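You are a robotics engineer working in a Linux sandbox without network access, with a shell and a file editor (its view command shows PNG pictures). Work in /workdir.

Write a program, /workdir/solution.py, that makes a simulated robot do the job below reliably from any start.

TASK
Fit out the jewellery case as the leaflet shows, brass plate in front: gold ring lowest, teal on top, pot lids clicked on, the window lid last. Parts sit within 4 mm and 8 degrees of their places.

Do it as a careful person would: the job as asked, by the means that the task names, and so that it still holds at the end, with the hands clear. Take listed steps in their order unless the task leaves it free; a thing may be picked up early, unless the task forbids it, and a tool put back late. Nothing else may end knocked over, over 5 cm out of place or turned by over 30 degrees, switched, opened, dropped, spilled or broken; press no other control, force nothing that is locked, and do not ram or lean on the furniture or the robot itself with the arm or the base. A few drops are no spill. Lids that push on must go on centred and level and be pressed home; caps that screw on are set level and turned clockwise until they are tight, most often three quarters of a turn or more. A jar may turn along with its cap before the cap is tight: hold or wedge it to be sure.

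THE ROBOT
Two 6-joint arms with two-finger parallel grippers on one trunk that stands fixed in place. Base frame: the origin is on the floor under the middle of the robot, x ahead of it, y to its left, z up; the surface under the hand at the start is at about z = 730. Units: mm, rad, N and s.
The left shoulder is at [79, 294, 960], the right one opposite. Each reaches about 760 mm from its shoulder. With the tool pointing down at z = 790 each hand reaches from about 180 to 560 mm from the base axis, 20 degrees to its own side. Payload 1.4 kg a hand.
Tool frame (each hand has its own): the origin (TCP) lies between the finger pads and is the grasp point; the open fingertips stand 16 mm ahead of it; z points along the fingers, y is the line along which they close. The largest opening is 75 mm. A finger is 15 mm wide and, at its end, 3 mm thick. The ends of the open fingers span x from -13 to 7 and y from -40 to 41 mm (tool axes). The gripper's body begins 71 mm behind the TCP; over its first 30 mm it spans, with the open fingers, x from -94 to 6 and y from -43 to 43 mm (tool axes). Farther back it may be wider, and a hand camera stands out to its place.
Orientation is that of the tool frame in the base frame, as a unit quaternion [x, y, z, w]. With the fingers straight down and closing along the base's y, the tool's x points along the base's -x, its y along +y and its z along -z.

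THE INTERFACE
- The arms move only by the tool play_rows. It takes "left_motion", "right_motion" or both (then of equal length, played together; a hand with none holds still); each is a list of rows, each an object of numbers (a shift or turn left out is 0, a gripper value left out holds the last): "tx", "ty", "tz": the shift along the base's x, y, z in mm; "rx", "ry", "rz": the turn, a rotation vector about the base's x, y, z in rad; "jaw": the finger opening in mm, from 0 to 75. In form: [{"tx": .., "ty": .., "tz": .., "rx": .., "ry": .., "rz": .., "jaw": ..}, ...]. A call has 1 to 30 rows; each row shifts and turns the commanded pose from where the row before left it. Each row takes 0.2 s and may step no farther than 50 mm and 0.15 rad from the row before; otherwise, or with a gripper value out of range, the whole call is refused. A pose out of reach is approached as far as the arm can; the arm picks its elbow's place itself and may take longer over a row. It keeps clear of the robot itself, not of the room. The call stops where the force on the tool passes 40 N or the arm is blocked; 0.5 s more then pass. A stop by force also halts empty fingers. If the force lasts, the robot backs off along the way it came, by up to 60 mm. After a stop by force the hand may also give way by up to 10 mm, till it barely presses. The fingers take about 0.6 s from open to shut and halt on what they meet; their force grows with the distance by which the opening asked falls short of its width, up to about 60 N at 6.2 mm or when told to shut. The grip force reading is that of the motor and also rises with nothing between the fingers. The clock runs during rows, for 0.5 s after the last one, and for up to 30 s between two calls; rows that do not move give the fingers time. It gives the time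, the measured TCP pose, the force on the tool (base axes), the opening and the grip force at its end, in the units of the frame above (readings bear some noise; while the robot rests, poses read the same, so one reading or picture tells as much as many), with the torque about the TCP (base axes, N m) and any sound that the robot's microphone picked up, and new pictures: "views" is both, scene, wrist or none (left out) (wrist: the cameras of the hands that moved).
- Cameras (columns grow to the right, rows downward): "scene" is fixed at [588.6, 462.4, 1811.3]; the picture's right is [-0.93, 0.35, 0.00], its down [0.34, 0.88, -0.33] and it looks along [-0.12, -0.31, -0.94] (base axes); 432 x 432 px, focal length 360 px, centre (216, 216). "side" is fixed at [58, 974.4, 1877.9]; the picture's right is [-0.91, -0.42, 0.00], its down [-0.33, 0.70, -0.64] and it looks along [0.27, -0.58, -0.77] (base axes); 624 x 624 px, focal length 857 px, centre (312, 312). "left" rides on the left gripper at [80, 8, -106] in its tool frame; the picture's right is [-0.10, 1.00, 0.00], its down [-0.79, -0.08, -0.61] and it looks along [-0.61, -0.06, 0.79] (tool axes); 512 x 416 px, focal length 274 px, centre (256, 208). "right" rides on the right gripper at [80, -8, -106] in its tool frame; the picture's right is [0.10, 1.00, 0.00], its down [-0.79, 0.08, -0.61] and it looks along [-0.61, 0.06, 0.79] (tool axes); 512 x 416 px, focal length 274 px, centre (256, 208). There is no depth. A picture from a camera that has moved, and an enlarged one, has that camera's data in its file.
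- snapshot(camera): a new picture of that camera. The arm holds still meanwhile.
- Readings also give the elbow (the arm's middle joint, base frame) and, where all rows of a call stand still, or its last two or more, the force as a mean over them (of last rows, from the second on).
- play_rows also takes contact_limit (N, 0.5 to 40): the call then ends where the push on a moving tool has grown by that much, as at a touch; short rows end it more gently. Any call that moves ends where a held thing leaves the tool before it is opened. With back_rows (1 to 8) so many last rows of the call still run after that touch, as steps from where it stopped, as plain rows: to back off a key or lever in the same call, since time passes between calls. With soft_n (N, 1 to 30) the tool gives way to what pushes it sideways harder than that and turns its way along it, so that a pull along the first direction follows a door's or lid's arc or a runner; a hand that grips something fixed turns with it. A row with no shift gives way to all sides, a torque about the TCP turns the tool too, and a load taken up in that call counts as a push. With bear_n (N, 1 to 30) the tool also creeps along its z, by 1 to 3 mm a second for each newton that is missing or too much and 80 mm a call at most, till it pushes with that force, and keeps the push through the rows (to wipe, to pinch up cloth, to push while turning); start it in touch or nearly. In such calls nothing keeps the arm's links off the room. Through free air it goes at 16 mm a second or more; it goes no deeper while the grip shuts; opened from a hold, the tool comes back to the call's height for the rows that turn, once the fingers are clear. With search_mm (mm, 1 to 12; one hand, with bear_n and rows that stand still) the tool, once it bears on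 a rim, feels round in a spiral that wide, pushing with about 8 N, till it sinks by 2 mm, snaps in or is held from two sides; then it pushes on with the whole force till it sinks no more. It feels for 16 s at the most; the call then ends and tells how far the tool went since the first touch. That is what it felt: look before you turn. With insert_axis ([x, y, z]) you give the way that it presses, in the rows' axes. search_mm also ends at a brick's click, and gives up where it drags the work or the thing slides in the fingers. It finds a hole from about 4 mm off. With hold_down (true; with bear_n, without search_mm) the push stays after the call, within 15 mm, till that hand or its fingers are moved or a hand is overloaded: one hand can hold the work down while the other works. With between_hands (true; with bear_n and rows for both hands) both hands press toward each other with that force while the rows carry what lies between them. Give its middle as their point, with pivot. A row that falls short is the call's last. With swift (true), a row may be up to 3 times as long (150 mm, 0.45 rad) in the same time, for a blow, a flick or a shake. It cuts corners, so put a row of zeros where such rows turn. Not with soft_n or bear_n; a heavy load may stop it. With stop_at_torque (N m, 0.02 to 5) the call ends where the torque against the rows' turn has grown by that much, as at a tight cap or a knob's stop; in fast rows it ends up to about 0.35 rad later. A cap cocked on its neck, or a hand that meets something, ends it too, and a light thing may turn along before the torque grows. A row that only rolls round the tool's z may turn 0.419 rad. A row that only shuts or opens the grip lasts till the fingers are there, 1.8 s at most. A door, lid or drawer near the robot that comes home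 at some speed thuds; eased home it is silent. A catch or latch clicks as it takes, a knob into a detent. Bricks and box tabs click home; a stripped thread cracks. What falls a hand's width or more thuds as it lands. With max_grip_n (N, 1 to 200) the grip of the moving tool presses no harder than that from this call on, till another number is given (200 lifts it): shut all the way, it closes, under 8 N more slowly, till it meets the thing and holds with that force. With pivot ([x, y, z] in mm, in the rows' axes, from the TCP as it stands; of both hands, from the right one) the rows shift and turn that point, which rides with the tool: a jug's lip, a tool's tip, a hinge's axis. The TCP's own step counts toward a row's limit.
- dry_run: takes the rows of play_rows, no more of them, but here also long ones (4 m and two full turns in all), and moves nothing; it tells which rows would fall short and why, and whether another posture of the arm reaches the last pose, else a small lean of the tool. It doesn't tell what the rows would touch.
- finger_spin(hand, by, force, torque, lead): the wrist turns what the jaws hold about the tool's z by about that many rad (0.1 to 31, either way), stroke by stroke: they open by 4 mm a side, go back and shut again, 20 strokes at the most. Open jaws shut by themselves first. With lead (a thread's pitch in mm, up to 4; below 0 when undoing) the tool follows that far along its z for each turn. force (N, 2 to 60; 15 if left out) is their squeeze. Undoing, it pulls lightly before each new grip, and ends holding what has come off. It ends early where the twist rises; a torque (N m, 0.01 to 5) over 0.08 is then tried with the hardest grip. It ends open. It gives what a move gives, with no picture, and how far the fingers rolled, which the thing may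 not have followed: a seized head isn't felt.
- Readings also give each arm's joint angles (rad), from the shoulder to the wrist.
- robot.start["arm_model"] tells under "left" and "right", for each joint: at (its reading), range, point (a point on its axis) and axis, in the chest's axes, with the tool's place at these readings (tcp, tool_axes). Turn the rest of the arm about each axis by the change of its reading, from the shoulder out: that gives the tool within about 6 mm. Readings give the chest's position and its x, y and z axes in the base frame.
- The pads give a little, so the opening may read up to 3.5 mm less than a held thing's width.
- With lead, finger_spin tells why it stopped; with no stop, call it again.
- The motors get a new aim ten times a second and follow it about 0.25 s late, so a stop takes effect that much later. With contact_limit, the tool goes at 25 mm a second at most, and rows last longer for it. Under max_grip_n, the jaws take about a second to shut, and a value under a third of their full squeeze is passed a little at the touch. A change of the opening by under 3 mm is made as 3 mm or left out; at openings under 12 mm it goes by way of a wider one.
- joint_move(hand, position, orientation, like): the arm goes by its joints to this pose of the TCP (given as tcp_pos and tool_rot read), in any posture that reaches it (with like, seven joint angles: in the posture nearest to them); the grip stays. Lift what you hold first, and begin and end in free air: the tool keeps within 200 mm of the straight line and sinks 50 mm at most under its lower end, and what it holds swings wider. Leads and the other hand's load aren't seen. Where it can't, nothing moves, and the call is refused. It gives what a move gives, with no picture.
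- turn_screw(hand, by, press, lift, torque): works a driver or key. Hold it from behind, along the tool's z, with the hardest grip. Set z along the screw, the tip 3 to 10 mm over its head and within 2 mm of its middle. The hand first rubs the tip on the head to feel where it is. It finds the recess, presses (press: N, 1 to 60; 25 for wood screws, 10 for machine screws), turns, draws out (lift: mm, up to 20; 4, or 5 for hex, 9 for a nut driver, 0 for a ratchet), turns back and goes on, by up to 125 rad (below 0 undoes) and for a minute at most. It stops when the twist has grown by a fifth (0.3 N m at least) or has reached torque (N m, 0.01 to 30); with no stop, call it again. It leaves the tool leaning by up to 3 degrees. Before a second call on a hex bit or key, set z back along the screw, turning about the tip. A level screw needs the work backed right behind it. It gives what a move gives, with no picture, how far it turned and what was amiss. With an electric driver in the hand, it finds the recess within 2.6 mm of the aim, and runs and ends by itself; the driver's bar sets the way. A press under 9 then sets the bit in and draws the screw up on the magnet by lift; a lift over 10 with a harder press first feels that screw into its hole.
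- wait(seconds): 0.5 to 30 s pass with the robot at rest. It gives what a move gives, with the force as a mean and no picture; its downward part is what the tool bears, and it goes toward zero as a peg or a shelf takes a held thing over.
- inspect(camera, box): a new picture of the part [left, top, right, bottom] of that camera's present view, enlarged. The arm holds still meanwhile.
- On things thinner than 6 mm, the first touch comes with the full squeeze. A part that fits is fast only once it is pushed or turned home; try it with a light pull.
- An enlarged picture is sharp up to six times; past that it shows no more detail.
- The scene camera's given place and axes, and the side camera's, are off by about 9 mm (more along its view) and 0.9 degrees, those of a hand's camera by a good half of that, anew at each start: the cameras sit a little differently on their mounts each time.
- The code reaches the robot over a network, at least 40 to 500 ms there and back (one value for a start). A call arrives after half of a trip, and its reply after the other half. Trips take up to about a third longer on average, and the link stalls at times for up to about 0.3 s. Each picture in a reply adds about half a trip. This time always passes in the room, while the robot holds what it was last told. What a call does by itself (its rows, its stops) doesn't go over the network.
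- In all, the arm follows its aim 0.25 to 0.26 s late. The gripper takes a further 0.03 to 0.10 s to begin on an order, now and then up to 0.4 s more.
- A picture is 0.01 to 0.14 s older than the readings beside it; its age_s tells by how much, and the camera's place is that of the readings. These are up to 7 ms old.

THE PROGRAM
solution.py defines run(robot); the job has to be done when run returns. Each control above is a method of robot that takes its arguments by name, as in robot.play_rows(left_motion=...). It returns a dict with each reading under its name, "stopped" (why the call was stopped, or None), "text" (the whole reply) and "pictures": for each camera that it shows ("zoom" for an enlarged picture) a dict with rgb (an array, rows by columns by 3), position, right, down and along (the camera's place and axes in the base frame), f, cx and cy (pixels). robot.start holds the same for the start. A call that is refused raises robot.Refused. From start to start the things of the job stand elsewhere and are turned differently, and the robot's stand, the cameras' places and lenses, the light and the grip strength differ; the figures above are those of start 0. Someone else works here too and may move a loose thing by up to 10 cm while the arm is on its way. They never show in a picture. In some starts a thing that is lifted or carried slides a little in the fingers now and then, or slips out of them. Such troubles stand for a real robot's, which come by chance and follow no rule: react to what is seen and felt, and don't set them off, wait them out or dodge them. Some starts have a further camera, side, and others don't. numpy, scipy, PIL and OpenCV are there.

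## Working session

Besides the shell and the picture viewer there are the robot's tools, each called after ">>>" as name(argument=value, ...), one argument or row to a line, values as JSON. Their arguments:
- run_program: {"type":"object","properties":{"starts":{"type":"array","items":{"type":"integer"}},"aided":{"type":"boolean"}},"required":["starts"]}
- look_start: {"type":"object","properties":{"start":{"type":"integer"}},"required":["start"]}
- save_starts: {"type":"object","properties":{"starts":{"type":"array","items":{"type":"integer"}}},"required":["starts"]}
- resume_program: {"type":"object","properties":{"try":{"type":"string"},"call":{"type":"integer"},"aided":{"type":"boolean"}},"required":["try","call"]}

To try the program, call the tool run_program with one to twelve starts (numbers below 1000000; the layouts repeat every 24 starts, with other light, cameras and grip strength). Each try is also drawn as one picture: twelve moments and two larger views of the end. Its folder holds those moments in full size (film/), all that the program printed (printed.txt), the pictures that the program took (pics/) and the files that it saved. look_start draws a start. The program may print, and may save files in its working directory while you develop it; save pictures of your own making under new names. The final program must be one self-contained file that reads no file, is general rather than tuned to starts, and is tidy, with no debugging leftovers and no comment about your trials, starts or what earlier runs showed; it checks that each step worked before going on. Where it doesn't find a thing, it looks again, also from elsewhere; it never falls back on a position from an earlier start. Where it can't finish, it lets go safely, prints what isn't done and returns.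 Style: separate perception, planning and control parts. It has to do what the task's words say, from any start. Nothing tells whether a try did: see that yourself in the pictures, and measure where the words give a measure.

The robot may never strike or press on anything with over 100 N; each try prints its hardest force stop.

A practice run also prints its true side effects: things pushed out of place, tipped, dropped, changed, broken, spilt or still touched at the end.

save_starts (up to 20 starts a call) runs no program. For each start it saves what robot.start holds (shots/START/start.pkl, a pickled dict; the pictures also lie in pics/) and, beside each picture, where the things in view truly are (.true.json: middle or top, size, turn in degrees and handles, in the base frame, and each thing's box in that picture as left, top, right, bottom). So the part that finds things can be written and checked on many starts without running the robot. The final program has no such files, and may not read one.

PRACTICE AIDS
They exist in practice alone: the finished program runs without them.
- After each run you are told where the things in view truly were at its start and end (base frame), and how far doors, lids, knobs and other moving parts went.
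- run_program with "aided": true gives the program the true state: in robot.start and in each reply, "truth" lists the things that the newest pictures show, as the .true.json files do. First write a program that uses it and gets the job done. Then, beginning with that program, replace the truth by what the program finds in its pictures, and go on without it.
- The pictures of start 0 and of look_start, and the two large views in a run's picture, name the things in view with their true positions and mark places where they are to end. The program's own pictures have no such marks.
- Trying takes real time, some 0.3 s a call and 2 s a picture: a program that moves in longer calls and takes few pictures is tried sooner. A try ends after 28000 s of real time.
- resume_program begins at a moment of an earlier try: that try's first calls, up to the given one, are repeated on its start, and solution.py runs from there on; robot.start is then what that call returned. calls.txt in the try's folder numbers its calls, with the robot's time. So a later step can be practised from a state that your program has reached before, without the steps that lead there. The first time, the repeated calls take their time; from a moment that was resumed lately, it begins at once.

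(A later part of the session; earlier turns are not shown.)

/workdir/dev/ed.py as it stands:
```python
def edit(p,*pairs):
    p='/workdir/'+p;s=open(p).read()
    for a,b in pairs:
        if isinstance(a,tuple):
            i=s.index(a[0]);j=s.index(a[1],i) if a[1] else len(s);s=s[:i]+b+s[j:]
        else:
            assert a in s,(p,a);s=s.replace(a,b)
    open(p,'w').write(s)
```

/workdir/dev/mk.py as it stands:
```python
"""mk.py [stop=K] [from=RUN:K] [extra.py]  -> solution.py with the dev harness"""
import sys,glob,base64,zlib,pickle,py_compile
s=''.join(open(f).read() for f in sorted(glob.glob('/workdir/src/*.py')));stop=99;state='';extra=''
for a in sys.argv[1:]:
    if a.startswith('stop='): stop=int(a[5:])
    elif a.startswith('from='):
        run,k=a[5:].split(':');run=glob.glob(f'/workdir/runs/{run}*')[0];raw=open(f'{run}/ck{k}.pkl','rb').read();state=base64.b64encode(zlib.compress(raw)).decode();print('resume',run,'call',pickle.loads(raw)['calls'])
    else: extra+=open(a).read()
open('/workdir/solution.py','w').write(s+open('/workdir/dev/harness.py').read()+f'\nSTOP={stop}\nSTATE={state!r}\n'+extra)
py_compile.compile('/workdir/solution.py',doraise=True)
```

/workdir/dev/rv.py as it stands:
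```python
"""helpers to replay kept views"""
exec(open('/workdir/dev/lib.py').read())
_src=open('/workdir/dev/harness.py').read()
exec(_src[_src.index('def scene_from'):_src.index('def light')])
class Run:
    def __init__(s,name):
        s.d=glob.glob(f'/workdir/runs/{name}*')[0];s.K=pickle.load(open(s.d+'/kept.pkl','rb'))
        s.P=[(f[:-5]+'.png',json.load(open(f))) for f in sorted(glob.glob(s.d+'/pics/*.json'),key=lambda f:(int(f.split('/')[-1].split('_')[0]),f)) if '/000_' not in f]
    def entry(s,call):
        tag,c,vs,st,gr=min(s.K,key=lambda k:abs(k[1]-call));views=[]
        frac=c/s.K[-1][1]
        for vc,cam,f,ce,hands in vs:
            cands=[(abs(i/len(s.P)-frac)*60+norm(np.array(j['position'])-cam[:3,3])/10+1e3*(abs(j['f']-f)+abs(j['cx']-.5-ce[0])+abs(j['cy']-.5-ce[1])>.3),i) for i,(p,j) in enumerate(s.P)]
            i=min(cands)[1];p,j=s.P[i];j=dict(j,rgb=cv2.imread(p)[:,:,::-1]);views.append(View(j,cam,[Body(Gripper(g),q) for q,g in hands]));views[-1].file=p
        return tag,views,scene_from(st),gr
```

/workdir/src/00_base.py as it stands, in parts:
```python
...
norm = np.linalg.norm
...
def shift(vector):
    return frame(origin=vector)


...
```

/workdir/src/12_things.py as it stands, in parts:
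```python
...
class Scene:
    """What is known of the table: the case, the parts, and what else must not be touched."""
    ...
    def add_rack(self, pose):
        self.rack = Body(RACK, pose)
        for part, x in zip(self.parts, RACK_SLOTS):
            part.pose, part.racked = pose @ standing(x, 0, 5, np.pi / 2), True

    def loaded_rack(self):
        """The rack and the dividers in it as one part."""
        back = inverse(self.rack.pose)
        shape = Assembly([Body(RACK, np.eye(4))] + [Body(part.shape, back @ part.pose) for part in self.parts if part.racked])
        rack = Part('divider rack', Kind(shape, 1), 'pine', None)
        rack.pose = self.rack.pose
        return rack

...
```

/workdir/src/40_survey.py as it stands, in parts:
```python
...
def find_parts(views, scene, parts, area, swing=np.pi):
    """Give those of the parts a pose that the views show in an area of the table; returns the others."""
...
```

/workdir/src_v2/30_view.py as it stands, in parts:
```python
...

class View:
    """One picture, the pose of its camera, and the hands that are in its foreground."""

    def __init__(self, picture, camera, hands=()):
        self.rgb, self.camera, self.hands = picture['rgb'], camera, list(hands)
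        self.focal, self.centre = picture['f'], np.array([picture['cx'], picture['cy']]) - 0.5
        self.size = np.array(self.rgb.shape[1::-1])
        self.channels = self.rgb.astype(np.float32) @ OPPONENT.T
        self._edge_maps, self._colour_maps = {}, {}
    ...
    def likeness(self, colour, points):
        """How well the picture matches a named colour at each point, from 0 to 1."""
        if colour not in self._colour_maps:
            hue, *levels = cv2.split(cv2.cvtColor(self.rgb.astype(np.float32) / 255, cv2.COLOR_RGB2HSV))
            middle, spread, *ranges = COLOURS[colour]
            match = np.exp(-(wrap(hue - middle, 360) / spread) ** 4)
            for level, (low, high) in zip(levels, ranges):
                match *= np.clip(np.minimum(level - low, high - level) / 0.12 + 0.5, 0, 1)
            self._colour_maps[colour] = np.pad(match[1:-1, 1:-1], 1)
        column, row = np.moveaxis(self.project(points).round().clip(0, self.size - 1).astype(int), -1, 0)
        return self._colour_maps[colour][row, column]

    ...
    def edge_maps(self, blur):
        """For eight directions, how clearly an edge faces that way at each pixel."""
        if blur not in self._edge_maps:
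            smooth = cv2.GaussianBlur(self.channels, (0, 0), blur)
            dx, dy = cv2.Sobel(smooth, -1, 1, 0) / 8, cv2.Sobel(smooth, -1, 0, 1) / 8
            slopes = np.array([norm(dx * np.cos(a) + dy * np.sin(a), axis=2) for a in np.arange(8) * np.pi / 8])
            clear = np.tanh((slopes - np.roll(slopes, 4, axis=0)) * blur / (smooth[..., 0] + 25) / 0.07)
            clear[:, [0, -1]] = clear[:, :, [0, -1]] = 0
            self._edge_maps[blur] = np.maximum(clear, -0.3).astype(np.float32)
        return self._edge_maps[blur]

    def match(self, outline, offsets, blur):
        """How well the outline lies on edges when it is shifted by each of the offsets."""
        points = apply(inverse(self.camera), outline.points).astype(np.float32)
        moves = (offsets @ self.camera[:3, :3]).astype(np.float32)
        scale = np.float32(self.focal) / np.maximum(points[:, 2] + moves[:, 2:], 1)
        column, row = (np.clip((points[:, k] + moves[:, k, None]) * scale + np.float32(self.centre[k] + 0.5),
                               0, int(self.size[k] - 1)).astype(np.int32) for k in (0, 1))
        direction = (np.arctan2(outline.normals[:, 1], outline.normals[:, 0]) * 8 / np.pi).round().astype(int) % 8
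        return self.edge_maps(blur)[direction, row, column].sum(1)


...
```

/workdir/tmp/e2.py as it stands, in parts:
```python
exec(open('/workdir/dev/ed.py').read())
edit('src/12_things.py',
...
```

>>> run_program(
  starts=[85,89,91,92,94,87,74,83,73,88,81,86],
)

```text
start 85: the simulator could not run this start; take another

start 89: the simulator could not run this start; take another

start 91: the simulator could not run this start; take another

start 92: the simulator could not run this start; take another

start 94: the simulator could not run this start; take another

start 87: the program did not end by itself; ended at 136 s after 28 calls; force stops 0; side effects: none; picture: runs/033_start87/film.png
truly, at the start (base frame, mm): walnut jewellery case middle [496.0, 216.0, 764.0], turned -89.0 degrees; long divider middle [380.0, 493.0, 758.0], turned -89.0 degrees; short divider middle [340.0, 492.0, 758.0], turned -89.0 degrees; short divider middle [300.0, 491.0, 758.0], turned -89.0 degrees; pink ring roll middle [246.0, -104.0, 740.0], turned -37.0 degrees; pink ring roll middle [433.0, -212.0, 754.0], turned 54.0 degrees; pink ring roll middle [657.0, -189.0, 751.0], turned 98.0 degrees; blue watch pillow middle [541.0, 4.0, 754.0], turned -98.0 degrees; black ring post middle [289.0, 357.0, 758.0], turned -173.0 degrees; gold band ring middle [352.0, 189.0, 740.0], turned 172.0 degrees; silver band ring middle [339.0, 112.0, 740.0], turned -89.0 degrees; teal band ring middle [336.0, 232.0, 740.0], turned -89.0 degrees; white earring pot middle [459.0, -60.0, 752.0], turned -89.0 degrees; red earring pot middle [461.0, -145.0, 752.0], turned -89.0 degrees; green earring pot middle [457.0, 25.0, 752.0], turned -89.0 degrees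; window lid middle [515.0, 496.0, 755.0], turned -89.0 degrees
truly, at the end (base frame, mm): walnut jewellery case middle [496.0, 216.0, 764.0], turned -89.0 degrees; long divider middle [380.0, 493.0, 758.0], turned -89.0 degrees; short divider middle [340.0, 492.0, 758.0], turned -89.0 degrees; short divider middle [300.0, 491.0, 758.0], turned -89.0 degrees; pink ring roll middle [246.0, -104.0, 740.0], turned -37.0 degrees; pink ring roll middle [433.0, -212.0, 754.0], turned 54.0 degrees; pink ring roll middle [657.0, -189.0, 751.0], turned 98.0 degrees; blue watch pillow middle [541.0, 4.0, 754.0], turned -98.0 degrees; black ring post middle [289.0, 357.0, 758.0], turned -173.0 degrees; gold band ring middle [352.0, 189.0, 740.0], turned 172.0 degrees; silver band ring middle [339.0, 112.0, 740.0], turned -89.0 degrees; teal band ring middle [336.0, 232.0, 740.0], turned -89.0 degrees; white earring pot middle [459.0, -60.0, 752.0], turned -89.0 degrees; red earring pot middle [461.0, -145.0, 752.0], turned -89.0 degrees; green earring pot middle [457.0, 25.0, 752.0], turned -89.0 degrees; window lid middle [515.0, 496.0, 755.0], turned -89.0 degrees

start 74: the simulator could not run this start; take another

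start 83: the simulator could not run this start; take another

start 73: the simulator could not run this start; take another

start 88: the simulator could not run this start; take another

start 81: the program did not end by itself; ended at 142 s after 29 calls; force stops 0; side effects: none; picture: runs/033_start81/film.png
truly, at the start (base frame, mm): walnut jewellery case middle [394.0, 130.0, 764.0], turned -90.0 degrees; long divider middle [285.0, 410.0, 758.0], turned -90.0 degrees; short divider middle [245.0, 410.0, 758.0], turned -90.0 degrees; short divider middle [205.0, 410.0, 758.0], turned -90.0 degrees; pink ring roll middle [531.0, -310.0, 752.0], turned 55.0 degrees; pink ring roll middle [531.0, -243.0, 752.0], turned -81.0 degrees; pink ring roll middle [450.0, -160.0, 754.0], turned -85.0 degrees; blue watch pillow middle [440.0, -291.0, 754.0], turned 50.0 degrees; black ring post middle [209.0, 252.0, 758.0], turned 171.0 degrees; gold band ring middle [235.0, 90.0, 740.0], turned -90.0 degrees; silver band ring middle [235.0, 30.0, 740.0], turned -90.0 degrees; teal band ring middle [235.0, 150.0, 740.0], turned -90.0 degrees; white earring pot middle [363.0, -135.0, 752.0], turned 21.0 degrees; red earring pot middle [350.0, -230.0, 752.0], turned -90.0 degrees; green earring pot middle [350.0, -60.0, 752.0], turned -90.0 degrees; window lid middle [420.0, 410.0, 755.0], turned -90.0 degrees
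truly, at the end (base frame, mm): walnut jewellery case middle [394.0, 130.0, 764.0], turned -90.0 degrees; long divider middle [285.0, 410.0, 758.0], turned -90.0 degrees; short divider middle [245.0, 410.0, 758.0], turned -90.0 degrees; short divider middle [205.0, 410.0, 758.0], turned -90.0 degrees; pink ring roll middle [531.0, -310.0, 752.0], turned 55.0 degrees; pink ring roll middle [531.0, -243.0, 752.0], turned -81.0 degrees; pink ring roll middle [450.0, -160.0, 754.0], turned -85.0 degrees; blue watch pillow middle [440.0, -291.0, 754.0], turned 50.0 degrees; black ring post middle [209.0, 252.0, 758.0], turned 171.0 degrees; gold band ring middle [235.0, 90.0, 740.0], turned -90.0 degrees; silver band ring middle [235.0, 30.0, 740.0], turned -90.0 degrees; teal band ring middle [235.0, 150.0, 740.0], turned -90.0 degrees; white earring pot middle [363.0, -135.0, 752.0], turned 21.0 degrees; red earring pot middle [350.0, -230.0, 752.0], turned -90.0 degrees; green earring pot middle [350.0, -60.0, 752.0], turned -90.0 degrees; window lid middle [420.0, 410.0, 755.0], turned -90.0 degrees

start 86: the simulator could not run this start; take another
```

```bash
cd /workdir; free -m; ls runs | tail -14; tail -5 runs/033_start87/out.txt; cat runs/033_start87/printed.txt | tail; tail -3 runs/033_start81/out.txt; ps aux --sort=-rss | head -8 | cut -c1-200; dmesg 2>/dev/null | tail -8; cat /sys/fs/cgroup/memory.max /sys/fs/cgroup/memory.events 2>/dev/null
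```

```text
               total        used        free      shared  buff/cache   available
Mem:            3984         339        3689          13         159        3644
Swap:              0           0           0
032_start62
032_start67
033_start73
033_start74
033_start81
033_start83
033_start85
033_start86
033_start87
033_start88
033_start89
033_start91
033_start92
033_start94
25|   scan right 13
26|   scan right 10
27|   scan right 6
28|   find divider rack 83 [ 324.5  495.6  737.8] 1
28|   find window lid 82 [ 496.8  497.0  735.8] 1
28|   scan right 7
29|   find divider rack 77 [ 250.2  406.5  733.7] 1
29|   find window lid 71 [ 425.6  407.9  731.2] 0
USER       PID %CPU %MEM    VSZ   RSS TTY      STAT START   TIME COMMAND
root         1  0.4  0.3  68692 15248 ?        S<Ll Dec25   2:39 /process_api --firecracker-init --addr 0.0.0.0:2024 --max-ws-buffer-size 32768 --block-local-connections --log-vsock-port 5002 --contro
agent    13239  0.0  0.1   7112  4236 ?        R    04:58   0:00 ps aux --sort=-rss
agent      446  0.0  0.0   6200  3420 ?        Ss   Dec25   0:00 bash /dev/fd/3
agent    13228  0.0  0.0   6200  3412 ?        S    04:58   0:00 bash /dev/fd/3
agent    13241  0.0  0.0   7696  3388 ?        S    04:58   0:00 cut -c1-200
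agent    13240  0.0  0.0   7696  3280 ?        S    04:58   0:00 head -8
```

```bash
cd /workdir; for d in runs/033*; do echo $d $(tail -1 $d/out.txt | cut -c1-80); done; cat > tmp/pr.py <<'E'
import resource
def rss(t): print(t,resource.getrusage(resource.RUSAGE_SELF).ru_maxrss//1024,'MB',flush=True)
exec(open('/workdir/dev/rv.py').read());rss('loaded')
def log(*a): pass
R=Run('032_start53');tag,views,sc,gr=R.entry(20);print(tag,len(views));rss('views')
scene=Scene(sc.case);model=Scene(sc.case);model.add_rack(np.eye(4));rack=model.loaded_rack();area=(scene.table@shift([-40,-30,0]),(230,450))
t=time.time();print(len(find_parts(views,scene,[rack,scene.parts[-1]],area,.1)),time.time()-t);rss('large')
t=time.time();print(len(find_parts(views,scene,scene.parts[3:-1],area)),time.time()-t);rss('small')
print([(len(v._edge_maps),len(v._colour_maps)) for v in views])
E
python3 tmp/pr.py
```

```text
runs/033_start73 27| find window lid 78 [ 560.0 304.5 732.2] 1
runs/033_start74 30| find divider rack 66 [ 415.8 498.7 736.3] 0
runs/033_start81 29| find window lid 71 [ 425.6 407.9 731.2] 0
runs/033_start83 28| find divider rack 75 [ 309.1 510.1 728.7] 1
runs/033_start85 27| find window lid 73 [ 605.9 390.7 732.3] 0
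runs/033_start86 31| find divider rack 74 [ 355.9 418.1 733.1] 1
runs/033_start87 28| find window lid 82 [ 496.8 497.0 735.8] 1
runs/033_start88 26| find divider rack 75 [ 289.0 350.8 732.5] 0
runs/033_start89 27| find window lid 77 [ 618.7 365.7 736.5] 1
runs/033_start91 26| find divider rack 82 [ 448.5 397.9 738.2] 0
runs/033_start92 26| find divider rack 77 [ 400.9 462.2 735.1] 1
runs/033_start94 26| find window lid 75 [ 605.5 403.0 734.0] 1
loaded 95 MB
survey 10
views 135 MB
0 10.722844362258911
large 375 MB
0 32.636783838272095
small 512 MB
[(3, 11), (4, 11), (4, 11), (4, 11), (4, 11), (3, 11), (4, 11), (5, 11), (5, 11), (3, 11)]
```

```bash
cd /workdir; cat > tmp/e.py <<'E'
exec(open('/workdir/dev/ed.py').read())
edit('src/30_view.py',
("self._colour_maps[colour] = np.pad(match[1:-1, 1:-1], 1)","self._colour_maps[colour] = np.pad(_percent(match[1:-1, 1:-1]), 1)"),
("return self._colour_maps[colour][row, column]","return self._colour_maps[colour][row, column] / 100"),
("np.maximum(clear, -0.3).astype(np.float32)","_percent(np.maximum(clear, -0.3))"),
("return self.edge_maps(blur)[direction, row, column].sum(1)","return self.edge_maps(blur)[direction, row, column].sum(1) / 100"),
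("how clearly an edge faces that way at each pixel.","how clearly an edge faces that way at each pixel, in percent."),
("slopes = np.array([norm(dx * np.cos(a) + dy * np.sin(a), axis=2) for a in np.arange(8) * np.pi / 8])",
 """xx, xy, yy = (np.einsum('ijk,ijk->ij', a, b) for a, b in ((dx, dx), (dx, dy), (dy, dy)))
            angles = np.arange(8, dtype=np.float32)[:, None, None] * np.pi / 4
            slopes = np.sqrt(np.abs((xx + yy) / 2 + (xx - yy) / 2 * np.cos(angles) + xy * np.sin(angles)))"""),
("class View:",'''def _percent(shares):
    return np.round(100 * shares).astype(np.int8)


class View:'''))
E
python3 tmp/e.py; sed -i 's/^def log(\*a): pass/def log(*a):\n    if a[2]>42: print(*a)/' tmp/pr.py; python3 tmp/pr.py; grep "find " runs/032_start53/out.txt | head -20
```

```text
loaded 95 MB
survey 10
views 135 MB
  find divider rack 85 [453.  408.4 731.3] 1
  find window lid 76 [627.7 407.5 730.6] 1
0 9.219507932662964
large 226 MB
  find green pot lid 80 [ 455.5 -156.2  735.8] 0
  find red pot 79 [ 548.3 -226.1  731.3] 0
  find green pot 79 [559.8 -85.7 732.4] 0
  find ring post 76 [384.7 154.9 731.8] 1
  find ring roll 75 [ 432.7 -322.3  733.2] 2
  find gold ring 74 [445.6  84.9 728. ] 0
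  find white pot lid 73 [ 451.4 -239.   734.9] 0
  find red pot lid 73 [459.6 -64.7 736.2] 0
  find pillow 73 [ 698.1 -346.2  729.2] 1
  find white pot 73 [ 549.9 -157.8  734.7] 0
  find ring roll 72 [ 665.8 -220.5  733.1] 3
  find teal ring 72 [463.4 164.9 728.2] 0
  find ring roll 69 [ 759.8 -191.3  725.5] 2
  find silver ring 67 [442.9  24.3 731.6] 0
0 31.71921992301941
small 257 MB
[(3, 11), (4, 11), (4, 11), (4, 11), (4, 11), (3, 11), (4, 11), (5, 11), (5, 11), (3, 11)]
28|   find divider rack 85 [ 453.0  408.4  731.3] 1
28|   find window lid 76 [ 627.7  407.5  730.6] 1
28|   find green pot lid 80 [ 455.5 -156.2  735.8] 0
28|   find red pot 79 [ 548.3 -226.1  731.3] 0
28|   find green pot 79 [559.8 -85.7 732.4] 0
28|   find ring post 76 [ 384.7  154.9  731.8] 1
28|   find ring roll 75 [ 432.7 -322.3  733.2] 2
28|   find gold ring 74 [ 445.6   84.9  728.0] 0
28|   find white pot lid 73 [ 451.4 -239.0  734.9] 0
28|   find red pot lid 73 [459.6 -64.7 736.2] 0
28|   find pillow 73 [ 698.1 -346.2  729.2] 1
28|   find white pot 73 [ 549.9 -157.8  734.7] 0
28|   find ring roll 72 [ 665.8 -220.5  733.1] 3
28|   find teal ring 72 [ 463.4  164.9  728.2] 0
28|   find ring roll 69 [ 759.8 -191.3  725.5] 2
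28|   find silver ring 67 [ 442.9   24.3  731.6] 0
278|   find green pot lid 43 [582.1 -56.1 740.5] 0
996|   find green pot lid 76 [ 472.3 -154.2  733.0] 1
```

```bash
cd /workdir && python3 dev/mk.py && wc -l solution.py src/*.py && cat dev/harness.py && free -m && ps aux --sort=-rss | head -5
```

```text
  2503 solution.py
   119 src/00_base.py
   217 src/10_shapes.py
   264 src/12_things.py
   135 src/20_arm.py
   102 src/22_calib.py
   184 src/30_view.py
   160 src/40_survey.py
   373 src/50_plan.py
   303 src/60_hand.py
   565 src/70_job.py
  4925 total

import time,pickle,base64,traceback,zlib,os
np.set_printoptions(precision=1,suppress=True,linewidth=220,floatmode='fixed',sign=' ')
_out=open('out.txt','w');_t0=time.time();_kept=[];_creeps=[];_hops=[];_R=None;os.makedirs('k',exist_ok=True)
def log(*a): print('%d|'%(_R.calls if _R else 0),*a,file=_out,flush=True)
PARTCAP=330;TIMECAP=7500
class Proxy:
    def __init__(s,robot,start,calls): s.r=robot;s.start=start;s.Refused=robot.Refused;s.calls=s.mark=calls;s.time=0;s.truth={}
    def __getattr__(s,n):
        def f(**k):
            s.calls+=1
            if s.calls-s.mark>PARTCAP or time.time()-_t0>TIMECAP: log('CAP');raise Stop
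            r=getattr(s.r,n)(**k);s.time=r.get('time',s.time)
            for p in (r.get('pictures') or {}).values(): p['call']=s.calls
            extra=[l[:260] for l in r['text'].split('\n') if l.strip() and not l.startswith(('picture','left joints allow','right joints allow','time:','stops so far','left_','right_','chest '))]
            if n not in('inspect','snapshot') and (r.get('stopped') or extra): log('   TEXT',r.get('stopped'),extra)
            if r.get('truth'): s.truth=r['truth']
            return r
        return f
_vi=View.__init__
def _vinit(s,picture,camera,hands=()): _vi(s,picture,camera,hands);s.call=picture.get('call',0)
View.__init__=_vinit
def keep(tag,views,bodies):
    ims=[]
    for v in views:
        im=np.ascontiguousarray(v.rgb[:,:,::-1])
        for b in bodies:
            if not v.sees(apply(b.pose,b.shape.ridges[::7,:3])).any(): continue
            for p in v.outline(b.shape,b.pose,[o for o in bodies if o is not b],spacing=6).pixels: cv2.circle(im,tuple(int(round(c*16)) for c in p),10,(0,255,255),-1,cv2.LINE_AA,4)
        cv2.putText(im,'%d %s'%(v.call,tag),(3,410),0,.5,(255,255,255),1);ims.append(im)
    while len(ims)>2 and len(ims)%3: ims.append(ims[0]*0)
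    cv2.imwrite('k/%04d.jpg'%_R.calls,np.vstack([np.hstack(ims[i:i+3]) for i in range(0,len(ims),3)]),[1,88])
    _kept.append((tag,_R.calls,[(v.call,v.camera,v.focal,v.centre,[(h.pose,h.shape.gap) for h in v.hands]) for v in views],scene_state(_J.scene),[h.grasp and tuple(h.grasp) for h in _J.hands]))
def describe(m,p,sc):
    t=p.pose@m.start@m.grasp.pose;g=(m.release if m.halt else destination(sc,p)@m.release)
    rel='halt(%d,%d)t%d'%(*g[:2,3],tilt_of(g)/DEG) if m.halt else 'h%d t%d'%(lowest(p.shape,m.release)+.5,tilt_of(m.release)/DEG+.5)
    mis=min(norm(difference(m.start@tw,np.eye(4))[3:]) for tw in p.kind.twins)/DEG
    return '%s w%d o%d s%d/%d%s %s c%.1f'%(m.hand.side[0].upper(),m.grasp.width,m.opening,np.arccos(min(1,-t[2,2]))/DEG+.5,np.arccos(min(1,-(g@m.grasp.pose)[2,2]))/DEG+.5,' mis%d'%mis if mis>1 else '',rel,m.cost)
def scene_state(sc): return dict(case=sc.case,table=sc.table,rack=sc.rack and sc.rack.pose,parts=[(p.name,p.place,p.pose,p.inside,[sc.parts.index(o) for o in p.onto],p.racked) for p in sc.parts])
def scene_from(st):
    sc=Scene(st['case']);sc.table=st['table'];sc.rack=None if st['rack'] is None else Body(RACK,st['rack']);pool=sc.parts;sc.parts=[]
    for name,place,pose,inside,onto,*racked in st['parts']:
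        p=next(q for q in pool if q.name==name);pool.remove(p);p.pose=pose;p.inside=inside;p.racked=racked[0] if racked else 'divider' in name
        if p.kind is ROLL: p.place=place
        sc.parts.append(p)
    for p,t in zip(sc.parts,st['parts']): p.onto=[sc.parts[k] for k in t[4]]
    return sc
def light(r): return {k:v for k,v in r.items() if k not in('pictures','truth')}
class Stop(Exception): pass
def checkpoint(job,part):
    if part.inside: return
    k=job.scene.parts.index(part)
    start=light(_R.start);start['pictures']={s:{a:b for a,b in _R.start['pictures'][s].items() if a!='rgb'} for s in('left','right')}
    st=dict(start=start,calls=_R.calls,scene=scene_state(job.scene),busy=[h in job.busy for h in job.hands],
            hands=[dict(kicks=h.kicks,command=h.command,heading=h.heading,motor=h.motor,aim=h.aim,slack=h.slack,reply=light(h.reply),dev=h.calibration.deviations,terms=h.friction.terms,spread=h.friction.spread) for h in job.hands])
    pickle.dump(st,open('ck%d.pkl'%k,'wb'));pickle.dump(_kept,open('kept.pkl','wb'));pickle.dump(_hops,open('hops.pkl','wb'))
    log('=== %d %s  sim %d real %d cpu %d'%(k,part.name,_R.time,time.time()-_t0,time.process_time()))
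    _R.mark=_R.calls
    if k>=STOP: raise Stop
def run(robot):
    global _R,_J
    st=pickle.loads(zlib.decompress(base64.b64decode(STATE))) if STATE else None
    if st:
        for p in st['start']['pictures'].values(): p['rgb']=np.zeros((416,512,3),np.uint8)
    _R=Proxy(robot,st['start'] if st else robot.start,st['calls'] if st else 0);_J=job=Job(_R)
    if st:
        job.scene=scene_from(st['scene']);job.busy={h for h,b in zip(job.hands,st['busy']) if b}
        for h,d in zip(job.hands,st['hands']):
            h.motor,h.aim,h.slack,h.reply,h.picture=d['motor'],d['aim'],d['slack'],d['reply'],None;h.command=d.get('command',h.kinematics.pose(d['aim']));h.calibration.adopt(d['dev']);h.kicks=d.get('kicks',h.kicks);h.heading=d.get('heading',STILL);h.friction.terms,h.friction.spread=d['terms'],d['spread']
    try:
        if 'experiment' in globals(): experiment(job)
        else:
            try: job.do()
            except Trouble as t: log('GIVE UP',t);print('GIVE UP',t)
            job.withdraw()
    except Stop: print('dev stop')
    except Exception: log(traceback.format_exc());print(traceback.format_exc()[-300:])
    log('END sim %d real %d cpu %d'%(_R.time,time.time()-_t0,time.process_time()));pickle.dump(_kept,open('kept.pkl','wb'));pickle.dump(_hops,open('hops.pkl','wb'))
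               total        used        free      shared  buff/cache   available
Mem:            3984         348        3540          13         324        3636
Swap:              0           0           0
USER       PID %CPU %MEM    VSZ   RSS TTY      STAT START   TIME COMMAND
root         1  0.4  0.3  67628 14332 ?        S<Ll Dec25   2:39 /process_api --firecracker-init --addr 0.0.0.0:2024 --max-ws-buffer-size 32768 --block-local-connections --log-vsock-port 5002 --control-vsock-port 5001 --listen-vsock-port 2024 --tcp-readiness-only --auth-required
agent    13343  0.0  0.1   7112  4236 ?        R    05:01   0:00 ps aux --sort=-rss
agent      446  0.0  0.0   6200  3676 ?        Ss   Dec25   0:00 bash /dev/fd/3
```

```bash
cd /workdir && cat src/70_job.py | sed -n 1,290p
```

```text
# ============================================================================ the job

# The scores from which a fit counts where little or some else could be mistaken for the part.
FAINT, SURE = 0.3, 0.42

# The share of the allowed error within which a part is left alone.
GOOD = 0.72

# A part is lined up this far over a gate.
HEADROOM = 3.2


class Job:
    """Looks, picks, places and checks, one part after the other."""

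    def __init__(self, robot):
        self.hands = [Hand(robot, side) for side in ('left', 'right')]
        self.hands[1].partner, self.hands[0].partner = self.hands
        self.scene = Scene(standing(400, 130, MAT))
        self.busy, self.helper, self.done = set(self.hands), None, []

    # ------------------------------------------------------------------ moving about

    def travel(self, hand, goal, **options):
        """Take a hand, and the part that it holds, to a tool pose; the other hand gets out of the way first."""
        for other in self.busy - {hand}:
            self.park(other)
        self.busy.add(hand)
        hand.travel(route(hand, goal, self.scene, hand.cargo), **options)

    def park(self, hand):
        side = np.sign(hand.kinematics.base[1])
        hand.travel(route(hand, shift([250, side * 560, 1000]) @ tool_axes(side * 0.9, 0.1), self.scene))
        self.busy.discard(hand)
        self.helper = None

    def look_from(self, hand, q, jaw=75):
        self.travel(hand, hand.kinematics.pose(q), jaw=jaw, look=True)
        return hand.view()

    def nearest_hand(self, point):
        return min(self.hands, key=lambda hand: norm(point - hand.kinematics.base))

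    # ------------------------------------------------------------------ finding things

    def sight_case(self, hand, guess, reach, swing):
        """Add what the hand's camera sees of the empty case and of the fingers to the calibration."""
        view = hand.view()
        fingers, case = find_fingers(view, hand), find_case(view, guess, reach, swing)
        log('  sight', hand.side, round(fingers.support * 100), round(case.support * 100), case.count, difference(case.pose, self.scene.case)[:3]) #dev
        if fingers.support > 0.5:
            hand.calibration.finger_sightings.append(sighting_of(hand, view, fingers, [0.3] * 3 + [0.002] * 3))
        if case.support < 0.5 or case.count < 150:
            return False
        hand.calibration.case_sightings.append(sighting_of(hand, view, case, [0.4] * 3 + [0.0015] * 3))
        self.scene.case = calibrate([each.calibration for each in self.hands], case.pose if reach > 100 else self.scene.case)
        self.scene.table = self.scene.case.copy()
        return True

    def calibrate(self, hand, spots, reach):
        """Find the case by looking at some spots, then learn the arm's errors from views of it."""
        known = []
        for spot in spots:
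            q, _ = lookout(hand, self.scene, spot + grid(span(reach / 2, reach / 2), span(reach, reach), [30]), known, MAT + 170)
            if q is not None:
                known.append(self.look_from(hand, q))
                if self.sight_case(hand, standing(*spot, yaw_of(self.scene.case)), reach + 30, 0.2):
                    break
        else:
            raise Trouble('the case was not found')
        for count, q in enumerate(calibration_tour(hand, self.scene, 6)):
            self.look_from(hand, q, jaw=(55, 35, 75)[count % 3])
            self.sight_case(hand, self.scene.case, 30 if count < 2 else 15, 0.1 * (count < 2))
        if len(hand.calibration.case_sightings) < 4:
            raise Trouble(f'the {hand.side} camera did not see the case often enough')

    def scan(self, hand, spots, views, enough, most):
        """Take further views of some spots for as long as they add enough."""
        for _ in range(most):
            q, gain = lookout(hand, self.scene, spots, views)
            log('  scan', hand.side, round(gain * 100)) #dev
            if gain < enough:
                break
            views.append(self.look_from(hand, q, jaw=0))

    def scan_table(self, hand, views, enough):
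        spots = apply(self.table_area[0], grid(*(span(half, 45) for half in self.table_area[1]), [15]))
        mine = [self.nearest_hand(spot) is hand and not self.scene.within_case(shift(spot)) for spot in spots]
        self.scan(hand, spots[mine], views, enough, 5)

    @property
    def table_area(self):
        return self.scene.table @ shift([-40, -30, 0]), (230, 450)

    def survey(self):
        """Calibrate both arms and find every part."""
        scene, views = self.scene, []
        for hand in self.hands:
            if hand is self.hands[0]:
                self.calibrate(hand, [np.array([500, y, MAT]) for y in (130, 130, 280, 0, -150)], 150)
            else:
                self.calibrate(hand, [scene.case[:3, 3]] * 3, 40)
            self.scan_table(hand, views, 0.05)
        model = Scene(scene.case)
        model.add_rack(np.eye(4))
        rack = model.loaded_rack()
        large, small = [rack, scene.parts[-1]], scene.parts[3:-1]
        for swing in (0.1, 0.5, np.pi):
            large = find_parts(views, scene, large, self.table_area, swing)
            if rack.pose is not None and scene.rack is None:
                scene.add_rack(rack.pose)
            small = find_parts(views, scene, small, self.table_area)
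            if not large + small:
                keep('survey', views, scene.bodies()) #dev
                return order_by_reach(self.hands, scene)
            for hand in self.hands[::-1]:
                self.scan_table(hand, views, 0.008)
        raise Trouble('not found: ' + ', '.join(part.name for part in large + small))

    def search(self, hand, part):
        """Find a part, or the rack with it, that is not where it was: first round there, then all over the table."""
        thing = self.scene.loaded_rack() if part.racked else part
        scene = self.scene.without_rack() if part.racked else self.scene
        last, views = thing.pose, [hand.view()]
        spots = apply(surroundings(last)[0], grid(span(120, 40), span(120, 40), [15]))
        for each in [None] * 3 + self.hands:
            if each:
                self.scan_table(each, views, 0.03)
            else:
                self.scan(hand, spots, views, 0.01, 1)
            if not find_parts(views, scene, [thing], self.table_area if each else surroundings(last)):
                keep('found ' + part.name, views[-3:], [thing.body]) #dev
                return self.scene.move_rack(thing.pose) if part.racked else None
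            thing.pose = last
        raise Trouble(f'the {part.name} was not found again')

    def spot(self, view, part, reach, swing=0.2, enough=SURE):
        """Look for a loose part near where it was last seen; tells whether it is there."""
        if part.racked:
            score, fit = locate(view, self.scene.loaded_rack(), self.scene.rack.pose, reach, [], swing / 3, GLARE)
            log('  rack', round(score * 100), fit.count, difference(fit.pose, self.scene.rack.pose) * [1, 1, 1, 57, 57, 57]) #dev
            if score > enough:
                self.scene.move_rack(fit.pose)
            return score > enough
        score, fit = locate(view, part, part.pose, reach, self.scene.bodies(but=part), swing, GLARE)
        log('  spot', part.name, round(score * 100), fit.count, difference(fit.pose, part.pose) * [1, 1, 1, 57, 57, 57]) #dev
        if score > enough:
            part.pose = nearest_twin(part.kind, fit.pose, part.pose)
        return score > enough

    def spot_neighbours(self, view, part, offset):
        """Bring the things near a part up to date; they were thought to be off by about the same offset, or have been moved."""
        scene = self.scene
        for other in scene.parts:
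            near = other is not part and not other.inside and other.kind.radius < 50 and norm(other.pose[:2, 3] - part.pose[:2, 3]) < 200
            if near and view.sees(apply(shift(offset) @ other.pose, other.shape.core), scene.bodies(but=other), 10).mean() > 0.8:
                last = other.pose
                if not self.spot(view, other, 8 + norm(offset)) and find_parts([view], scene, [other], surroundings(last)):
                    other.pose = last

    def sure_case(self, views, others, but, reach):
        """The case's pose in some views; where they show too little of it, the last one."""
        fit = fit_case(views, self.scene, others, but, reach)
        log('  case', round(fit.support * 100), fit.count, difference(fit.pose, self.scene.case) * [1, 1, 1, 1e3, 1e3, 1e3]) #dev
        if fit.count < 80:
            return self.scene.case
        if fit.support < 0.35:
            keep('lost case', views, [Body(CASE, fit.pose)]) #dev
            raise CaseLost('the case is not where it was')
        return fit.pose

    def search_case(self):
        """Find the case again with a free hand's camera."""
        scene, known = self.scene, []
        spots = apply(scene.case, grid(span(120, 60), span(150, 75), [40]))
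        for hand in [hand for hand in self.hands if not hand.grasp] * 2:
            q, _ = lookout(hand, scene, spots, known, MAT + 170)
            if q is not None:
                known.append(self.look_from(hand, q))
                fit = find_case(known[-1], scene.case, 110, 0.4, scene.filled_case())
                log('  search case', round(fit.support * 100), fit.count, difference(fit.pose, scene.case)) #dev
                if fit.support > 0.45 and fit.count > 150:
                    scene.move_case(standing(*fit.pose[:2, 3], scene.table[2, 3], np.arctan2(fit.pose[1, 0], fit.pose[0, 0])))
                    return

    def call_helper(self, hand, part):
        """Have the other hand's camera watch the held part, if it can get there."""
        helper = hand.partner
        q = watch_post(helper, hand, self.scene, part, shift(Z * part.kind.gates[0].height) @ nearest_twin(part.kind, destination(self.scene, part), part.pose))
        log('  helper', None if q is None else (helper.kinematics.pose(q) @ helper.calibration.mount)[:3, 3] - part.pose[:3, 3]) #dev
        if q is not None:
            self.busy.add(helper)
            helper.travel(route(helper, helper.kinematics.pose(q), self.scene), jaw=75)
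            self.helper = helper

    def watch_load(self, hand, views, part, slide):
        """Bring the grip up to date; tells how far the part has slid in it."""
        guess = hand.pose @ inverse(hand.grasp.pose)
        score, fit = fit_load(views, part, hand.pose, guess, self.scene.bodies(but=part), slide)
        step = difference(inverse(hand.pose) @ fit.pose, inverse(hand.grasp.pose))
        log('  load', round(score * 100), fit.count, step * [1, 1, 1, 1e3, 1e3, 1e3], 'gap', hand.gap) #dev
        part.pose = fit.pose if score > FAINT else guess
        hand.grasp = hand.grasp._replace(pose=inverse(part.pose) @ hand.pose)
        return max(norm(step[:3]), 40 * norm(step[3:]))

    def watch(self, hand, part, slide=3):
        """Look at the held part and at the place where it is going."""
        scene, part.pose = self.scene, hand.pose @ inverse(hand.grasp.pose)
        views = [hand.view(), hand.closeup(apply(hand.pose, [12, 0, 22]))] if part.kind.radius < 50 else [hand.view()]
        scene.move_case(self.sure_case(views, [part.body], part, 12 if slide > 3 else 3))
        if self.helper:
            view = self.helper.closeup(apply(part.pose, 10 * Z), 2 * part.kind.radius + 110)
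            view.hands.append(hand.body)
            view.move(scene.case @ inverse(self.sure_case([view], [part.body], part, 12)))
            view.hands[1] = hand.body
            views.append(view)
        slid = self.watch_load(hand, views, part, slide)
        if part.kind is POT_LID and slide > 3 and brings_pot(views[1:], part, scene):
            raise PotLifted(f'the {part.name} does not come off its pot')
        for other in part.onto:
            fit = refine(views[1:], other.shape, other.pose, belief([0.7, 0.7, 0.4, 0.01, 0.01, 0.02]), scene.bodies(but=other), reaches=(6, 4, 3))
            log('  onto', round(fit.support * 100), fit.count, difference(fit.pose, other.pose) * [1, 1, 1, 1e3, 1e3, 1e3]) #dev
            other.pose = fit.pose
        keep('watch ' + part.name, views, scene.bodies()) #dev
        return slid

    # ------------------------------------------------------------------ taking and placing

    def approach(self, part, aside):
        """Bring the best hand over a part and make sure where that is; gives the move to be made."""
        for _ in range(6):
            move = plan_move(self.hands, self.scene, part, aside=aside)
            if not move:
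                return None
            log(' plan', part.name, describe(move, part, self.scene)) #dev
            hand, before = move.hand, part.pose
            self.travel(hand, hover_over(part.pose @ move.start @ move.grasp.pose), jaw=75, look=True)
            if part.inside:
                return move
            if self.spot(hand.view(), part, 22):
                self.spot_neighbours(hand.view(), part, part.pose[:3, 3] - before[:3, 3])
                keep('hover ' + part.name, [hand.view()], self.scene.bodies()) #dev
            else:
                keep('gone ' + part.name, [hand.view()], self.scene.bodies()) #dev
                self.search(hand, part)
                continue
            step = difference(part.pose, before)
            if norm(step[:3]) < 5 and norm(step[3:]) < 0.07:
                return move
        raise Trouble(f'the {part.name} does not stay in one place')

    def pick(self, part, move):
        """Come down on a part, grip it and lift it."""
        hand, width = move.hand, move.grasp.width
        tool = part.pose @ move.start @ move.grasp.pose
        rise = apply(part.pose, part.shape.hull)[:, 2].max() + 4 - apply(tool, Gripper.TIP * Z)[2]
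        part.failures.append((hand.side, tool))
        hand.set_jaw(move.opening)
        hand.go(straight(hand.pose, shift(Z * rise) @ tool), speed=14)
        if part.inside:
            self.scene.move_case(self.sure_case([hand.view()], [part.body], part, 6))
        else:
            view = hand.view() if part.kind.radius > 50 else hand.closeup(apply(tool, 10 * Z))
            found = self.spot(view, part, 4, 0.05, FAINT)
            keep('pick ' + part.name, [view], [part.body]) #dev
            if not found:
                raise Trouble(f'the {part.name} is not under the hand')
        tool = part.pose @ move.start @ move.grasp.pose
        leeway = np.clip((move.opening - width) / 8, 0.6, 1.3)
        tolerance = [leeway, leeway, 1.5, 0.015, 0.015, 0.015]
        hand.trim(shift(Z * rise) @ tool, Gripper.TIP * Z, tolerance)
        if hand.sink(tool, Gripper.TIP * Z, tolerance, min(6, rise / 2.4)) > 4.2:
            raise Trouble(f'the fingers did not get down beside the {part.name}')
        hand.set_jaw(0, max_grip_n=part.kind.squeeze)
        log('  gap', hand.gap, 'of', width, hand.reply[hand.side + '_gripper_force']) #dev
        if not width - 4.8 < hand.gap < width + 2.5:
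            raise Trouble(f'the fingers did not close on the {part.name}')
        hand.grasp, hand.load, part.inside, part.racked = move.grasp, part, False, False
        part.failures.pop()
        hand.rise()

    def let_go(self, hand, opening, pose):
        """Open the fingers on a part that will come to rest at a pose, and draw the hand up."""
        part, hand.grasp, hand.load = hand.load, None, None
        part.pose, part.inside = pose, self.scene.within_case(pose)
        hand.relax()
        hand.set_jaw(opening)
        hand.rise()
```

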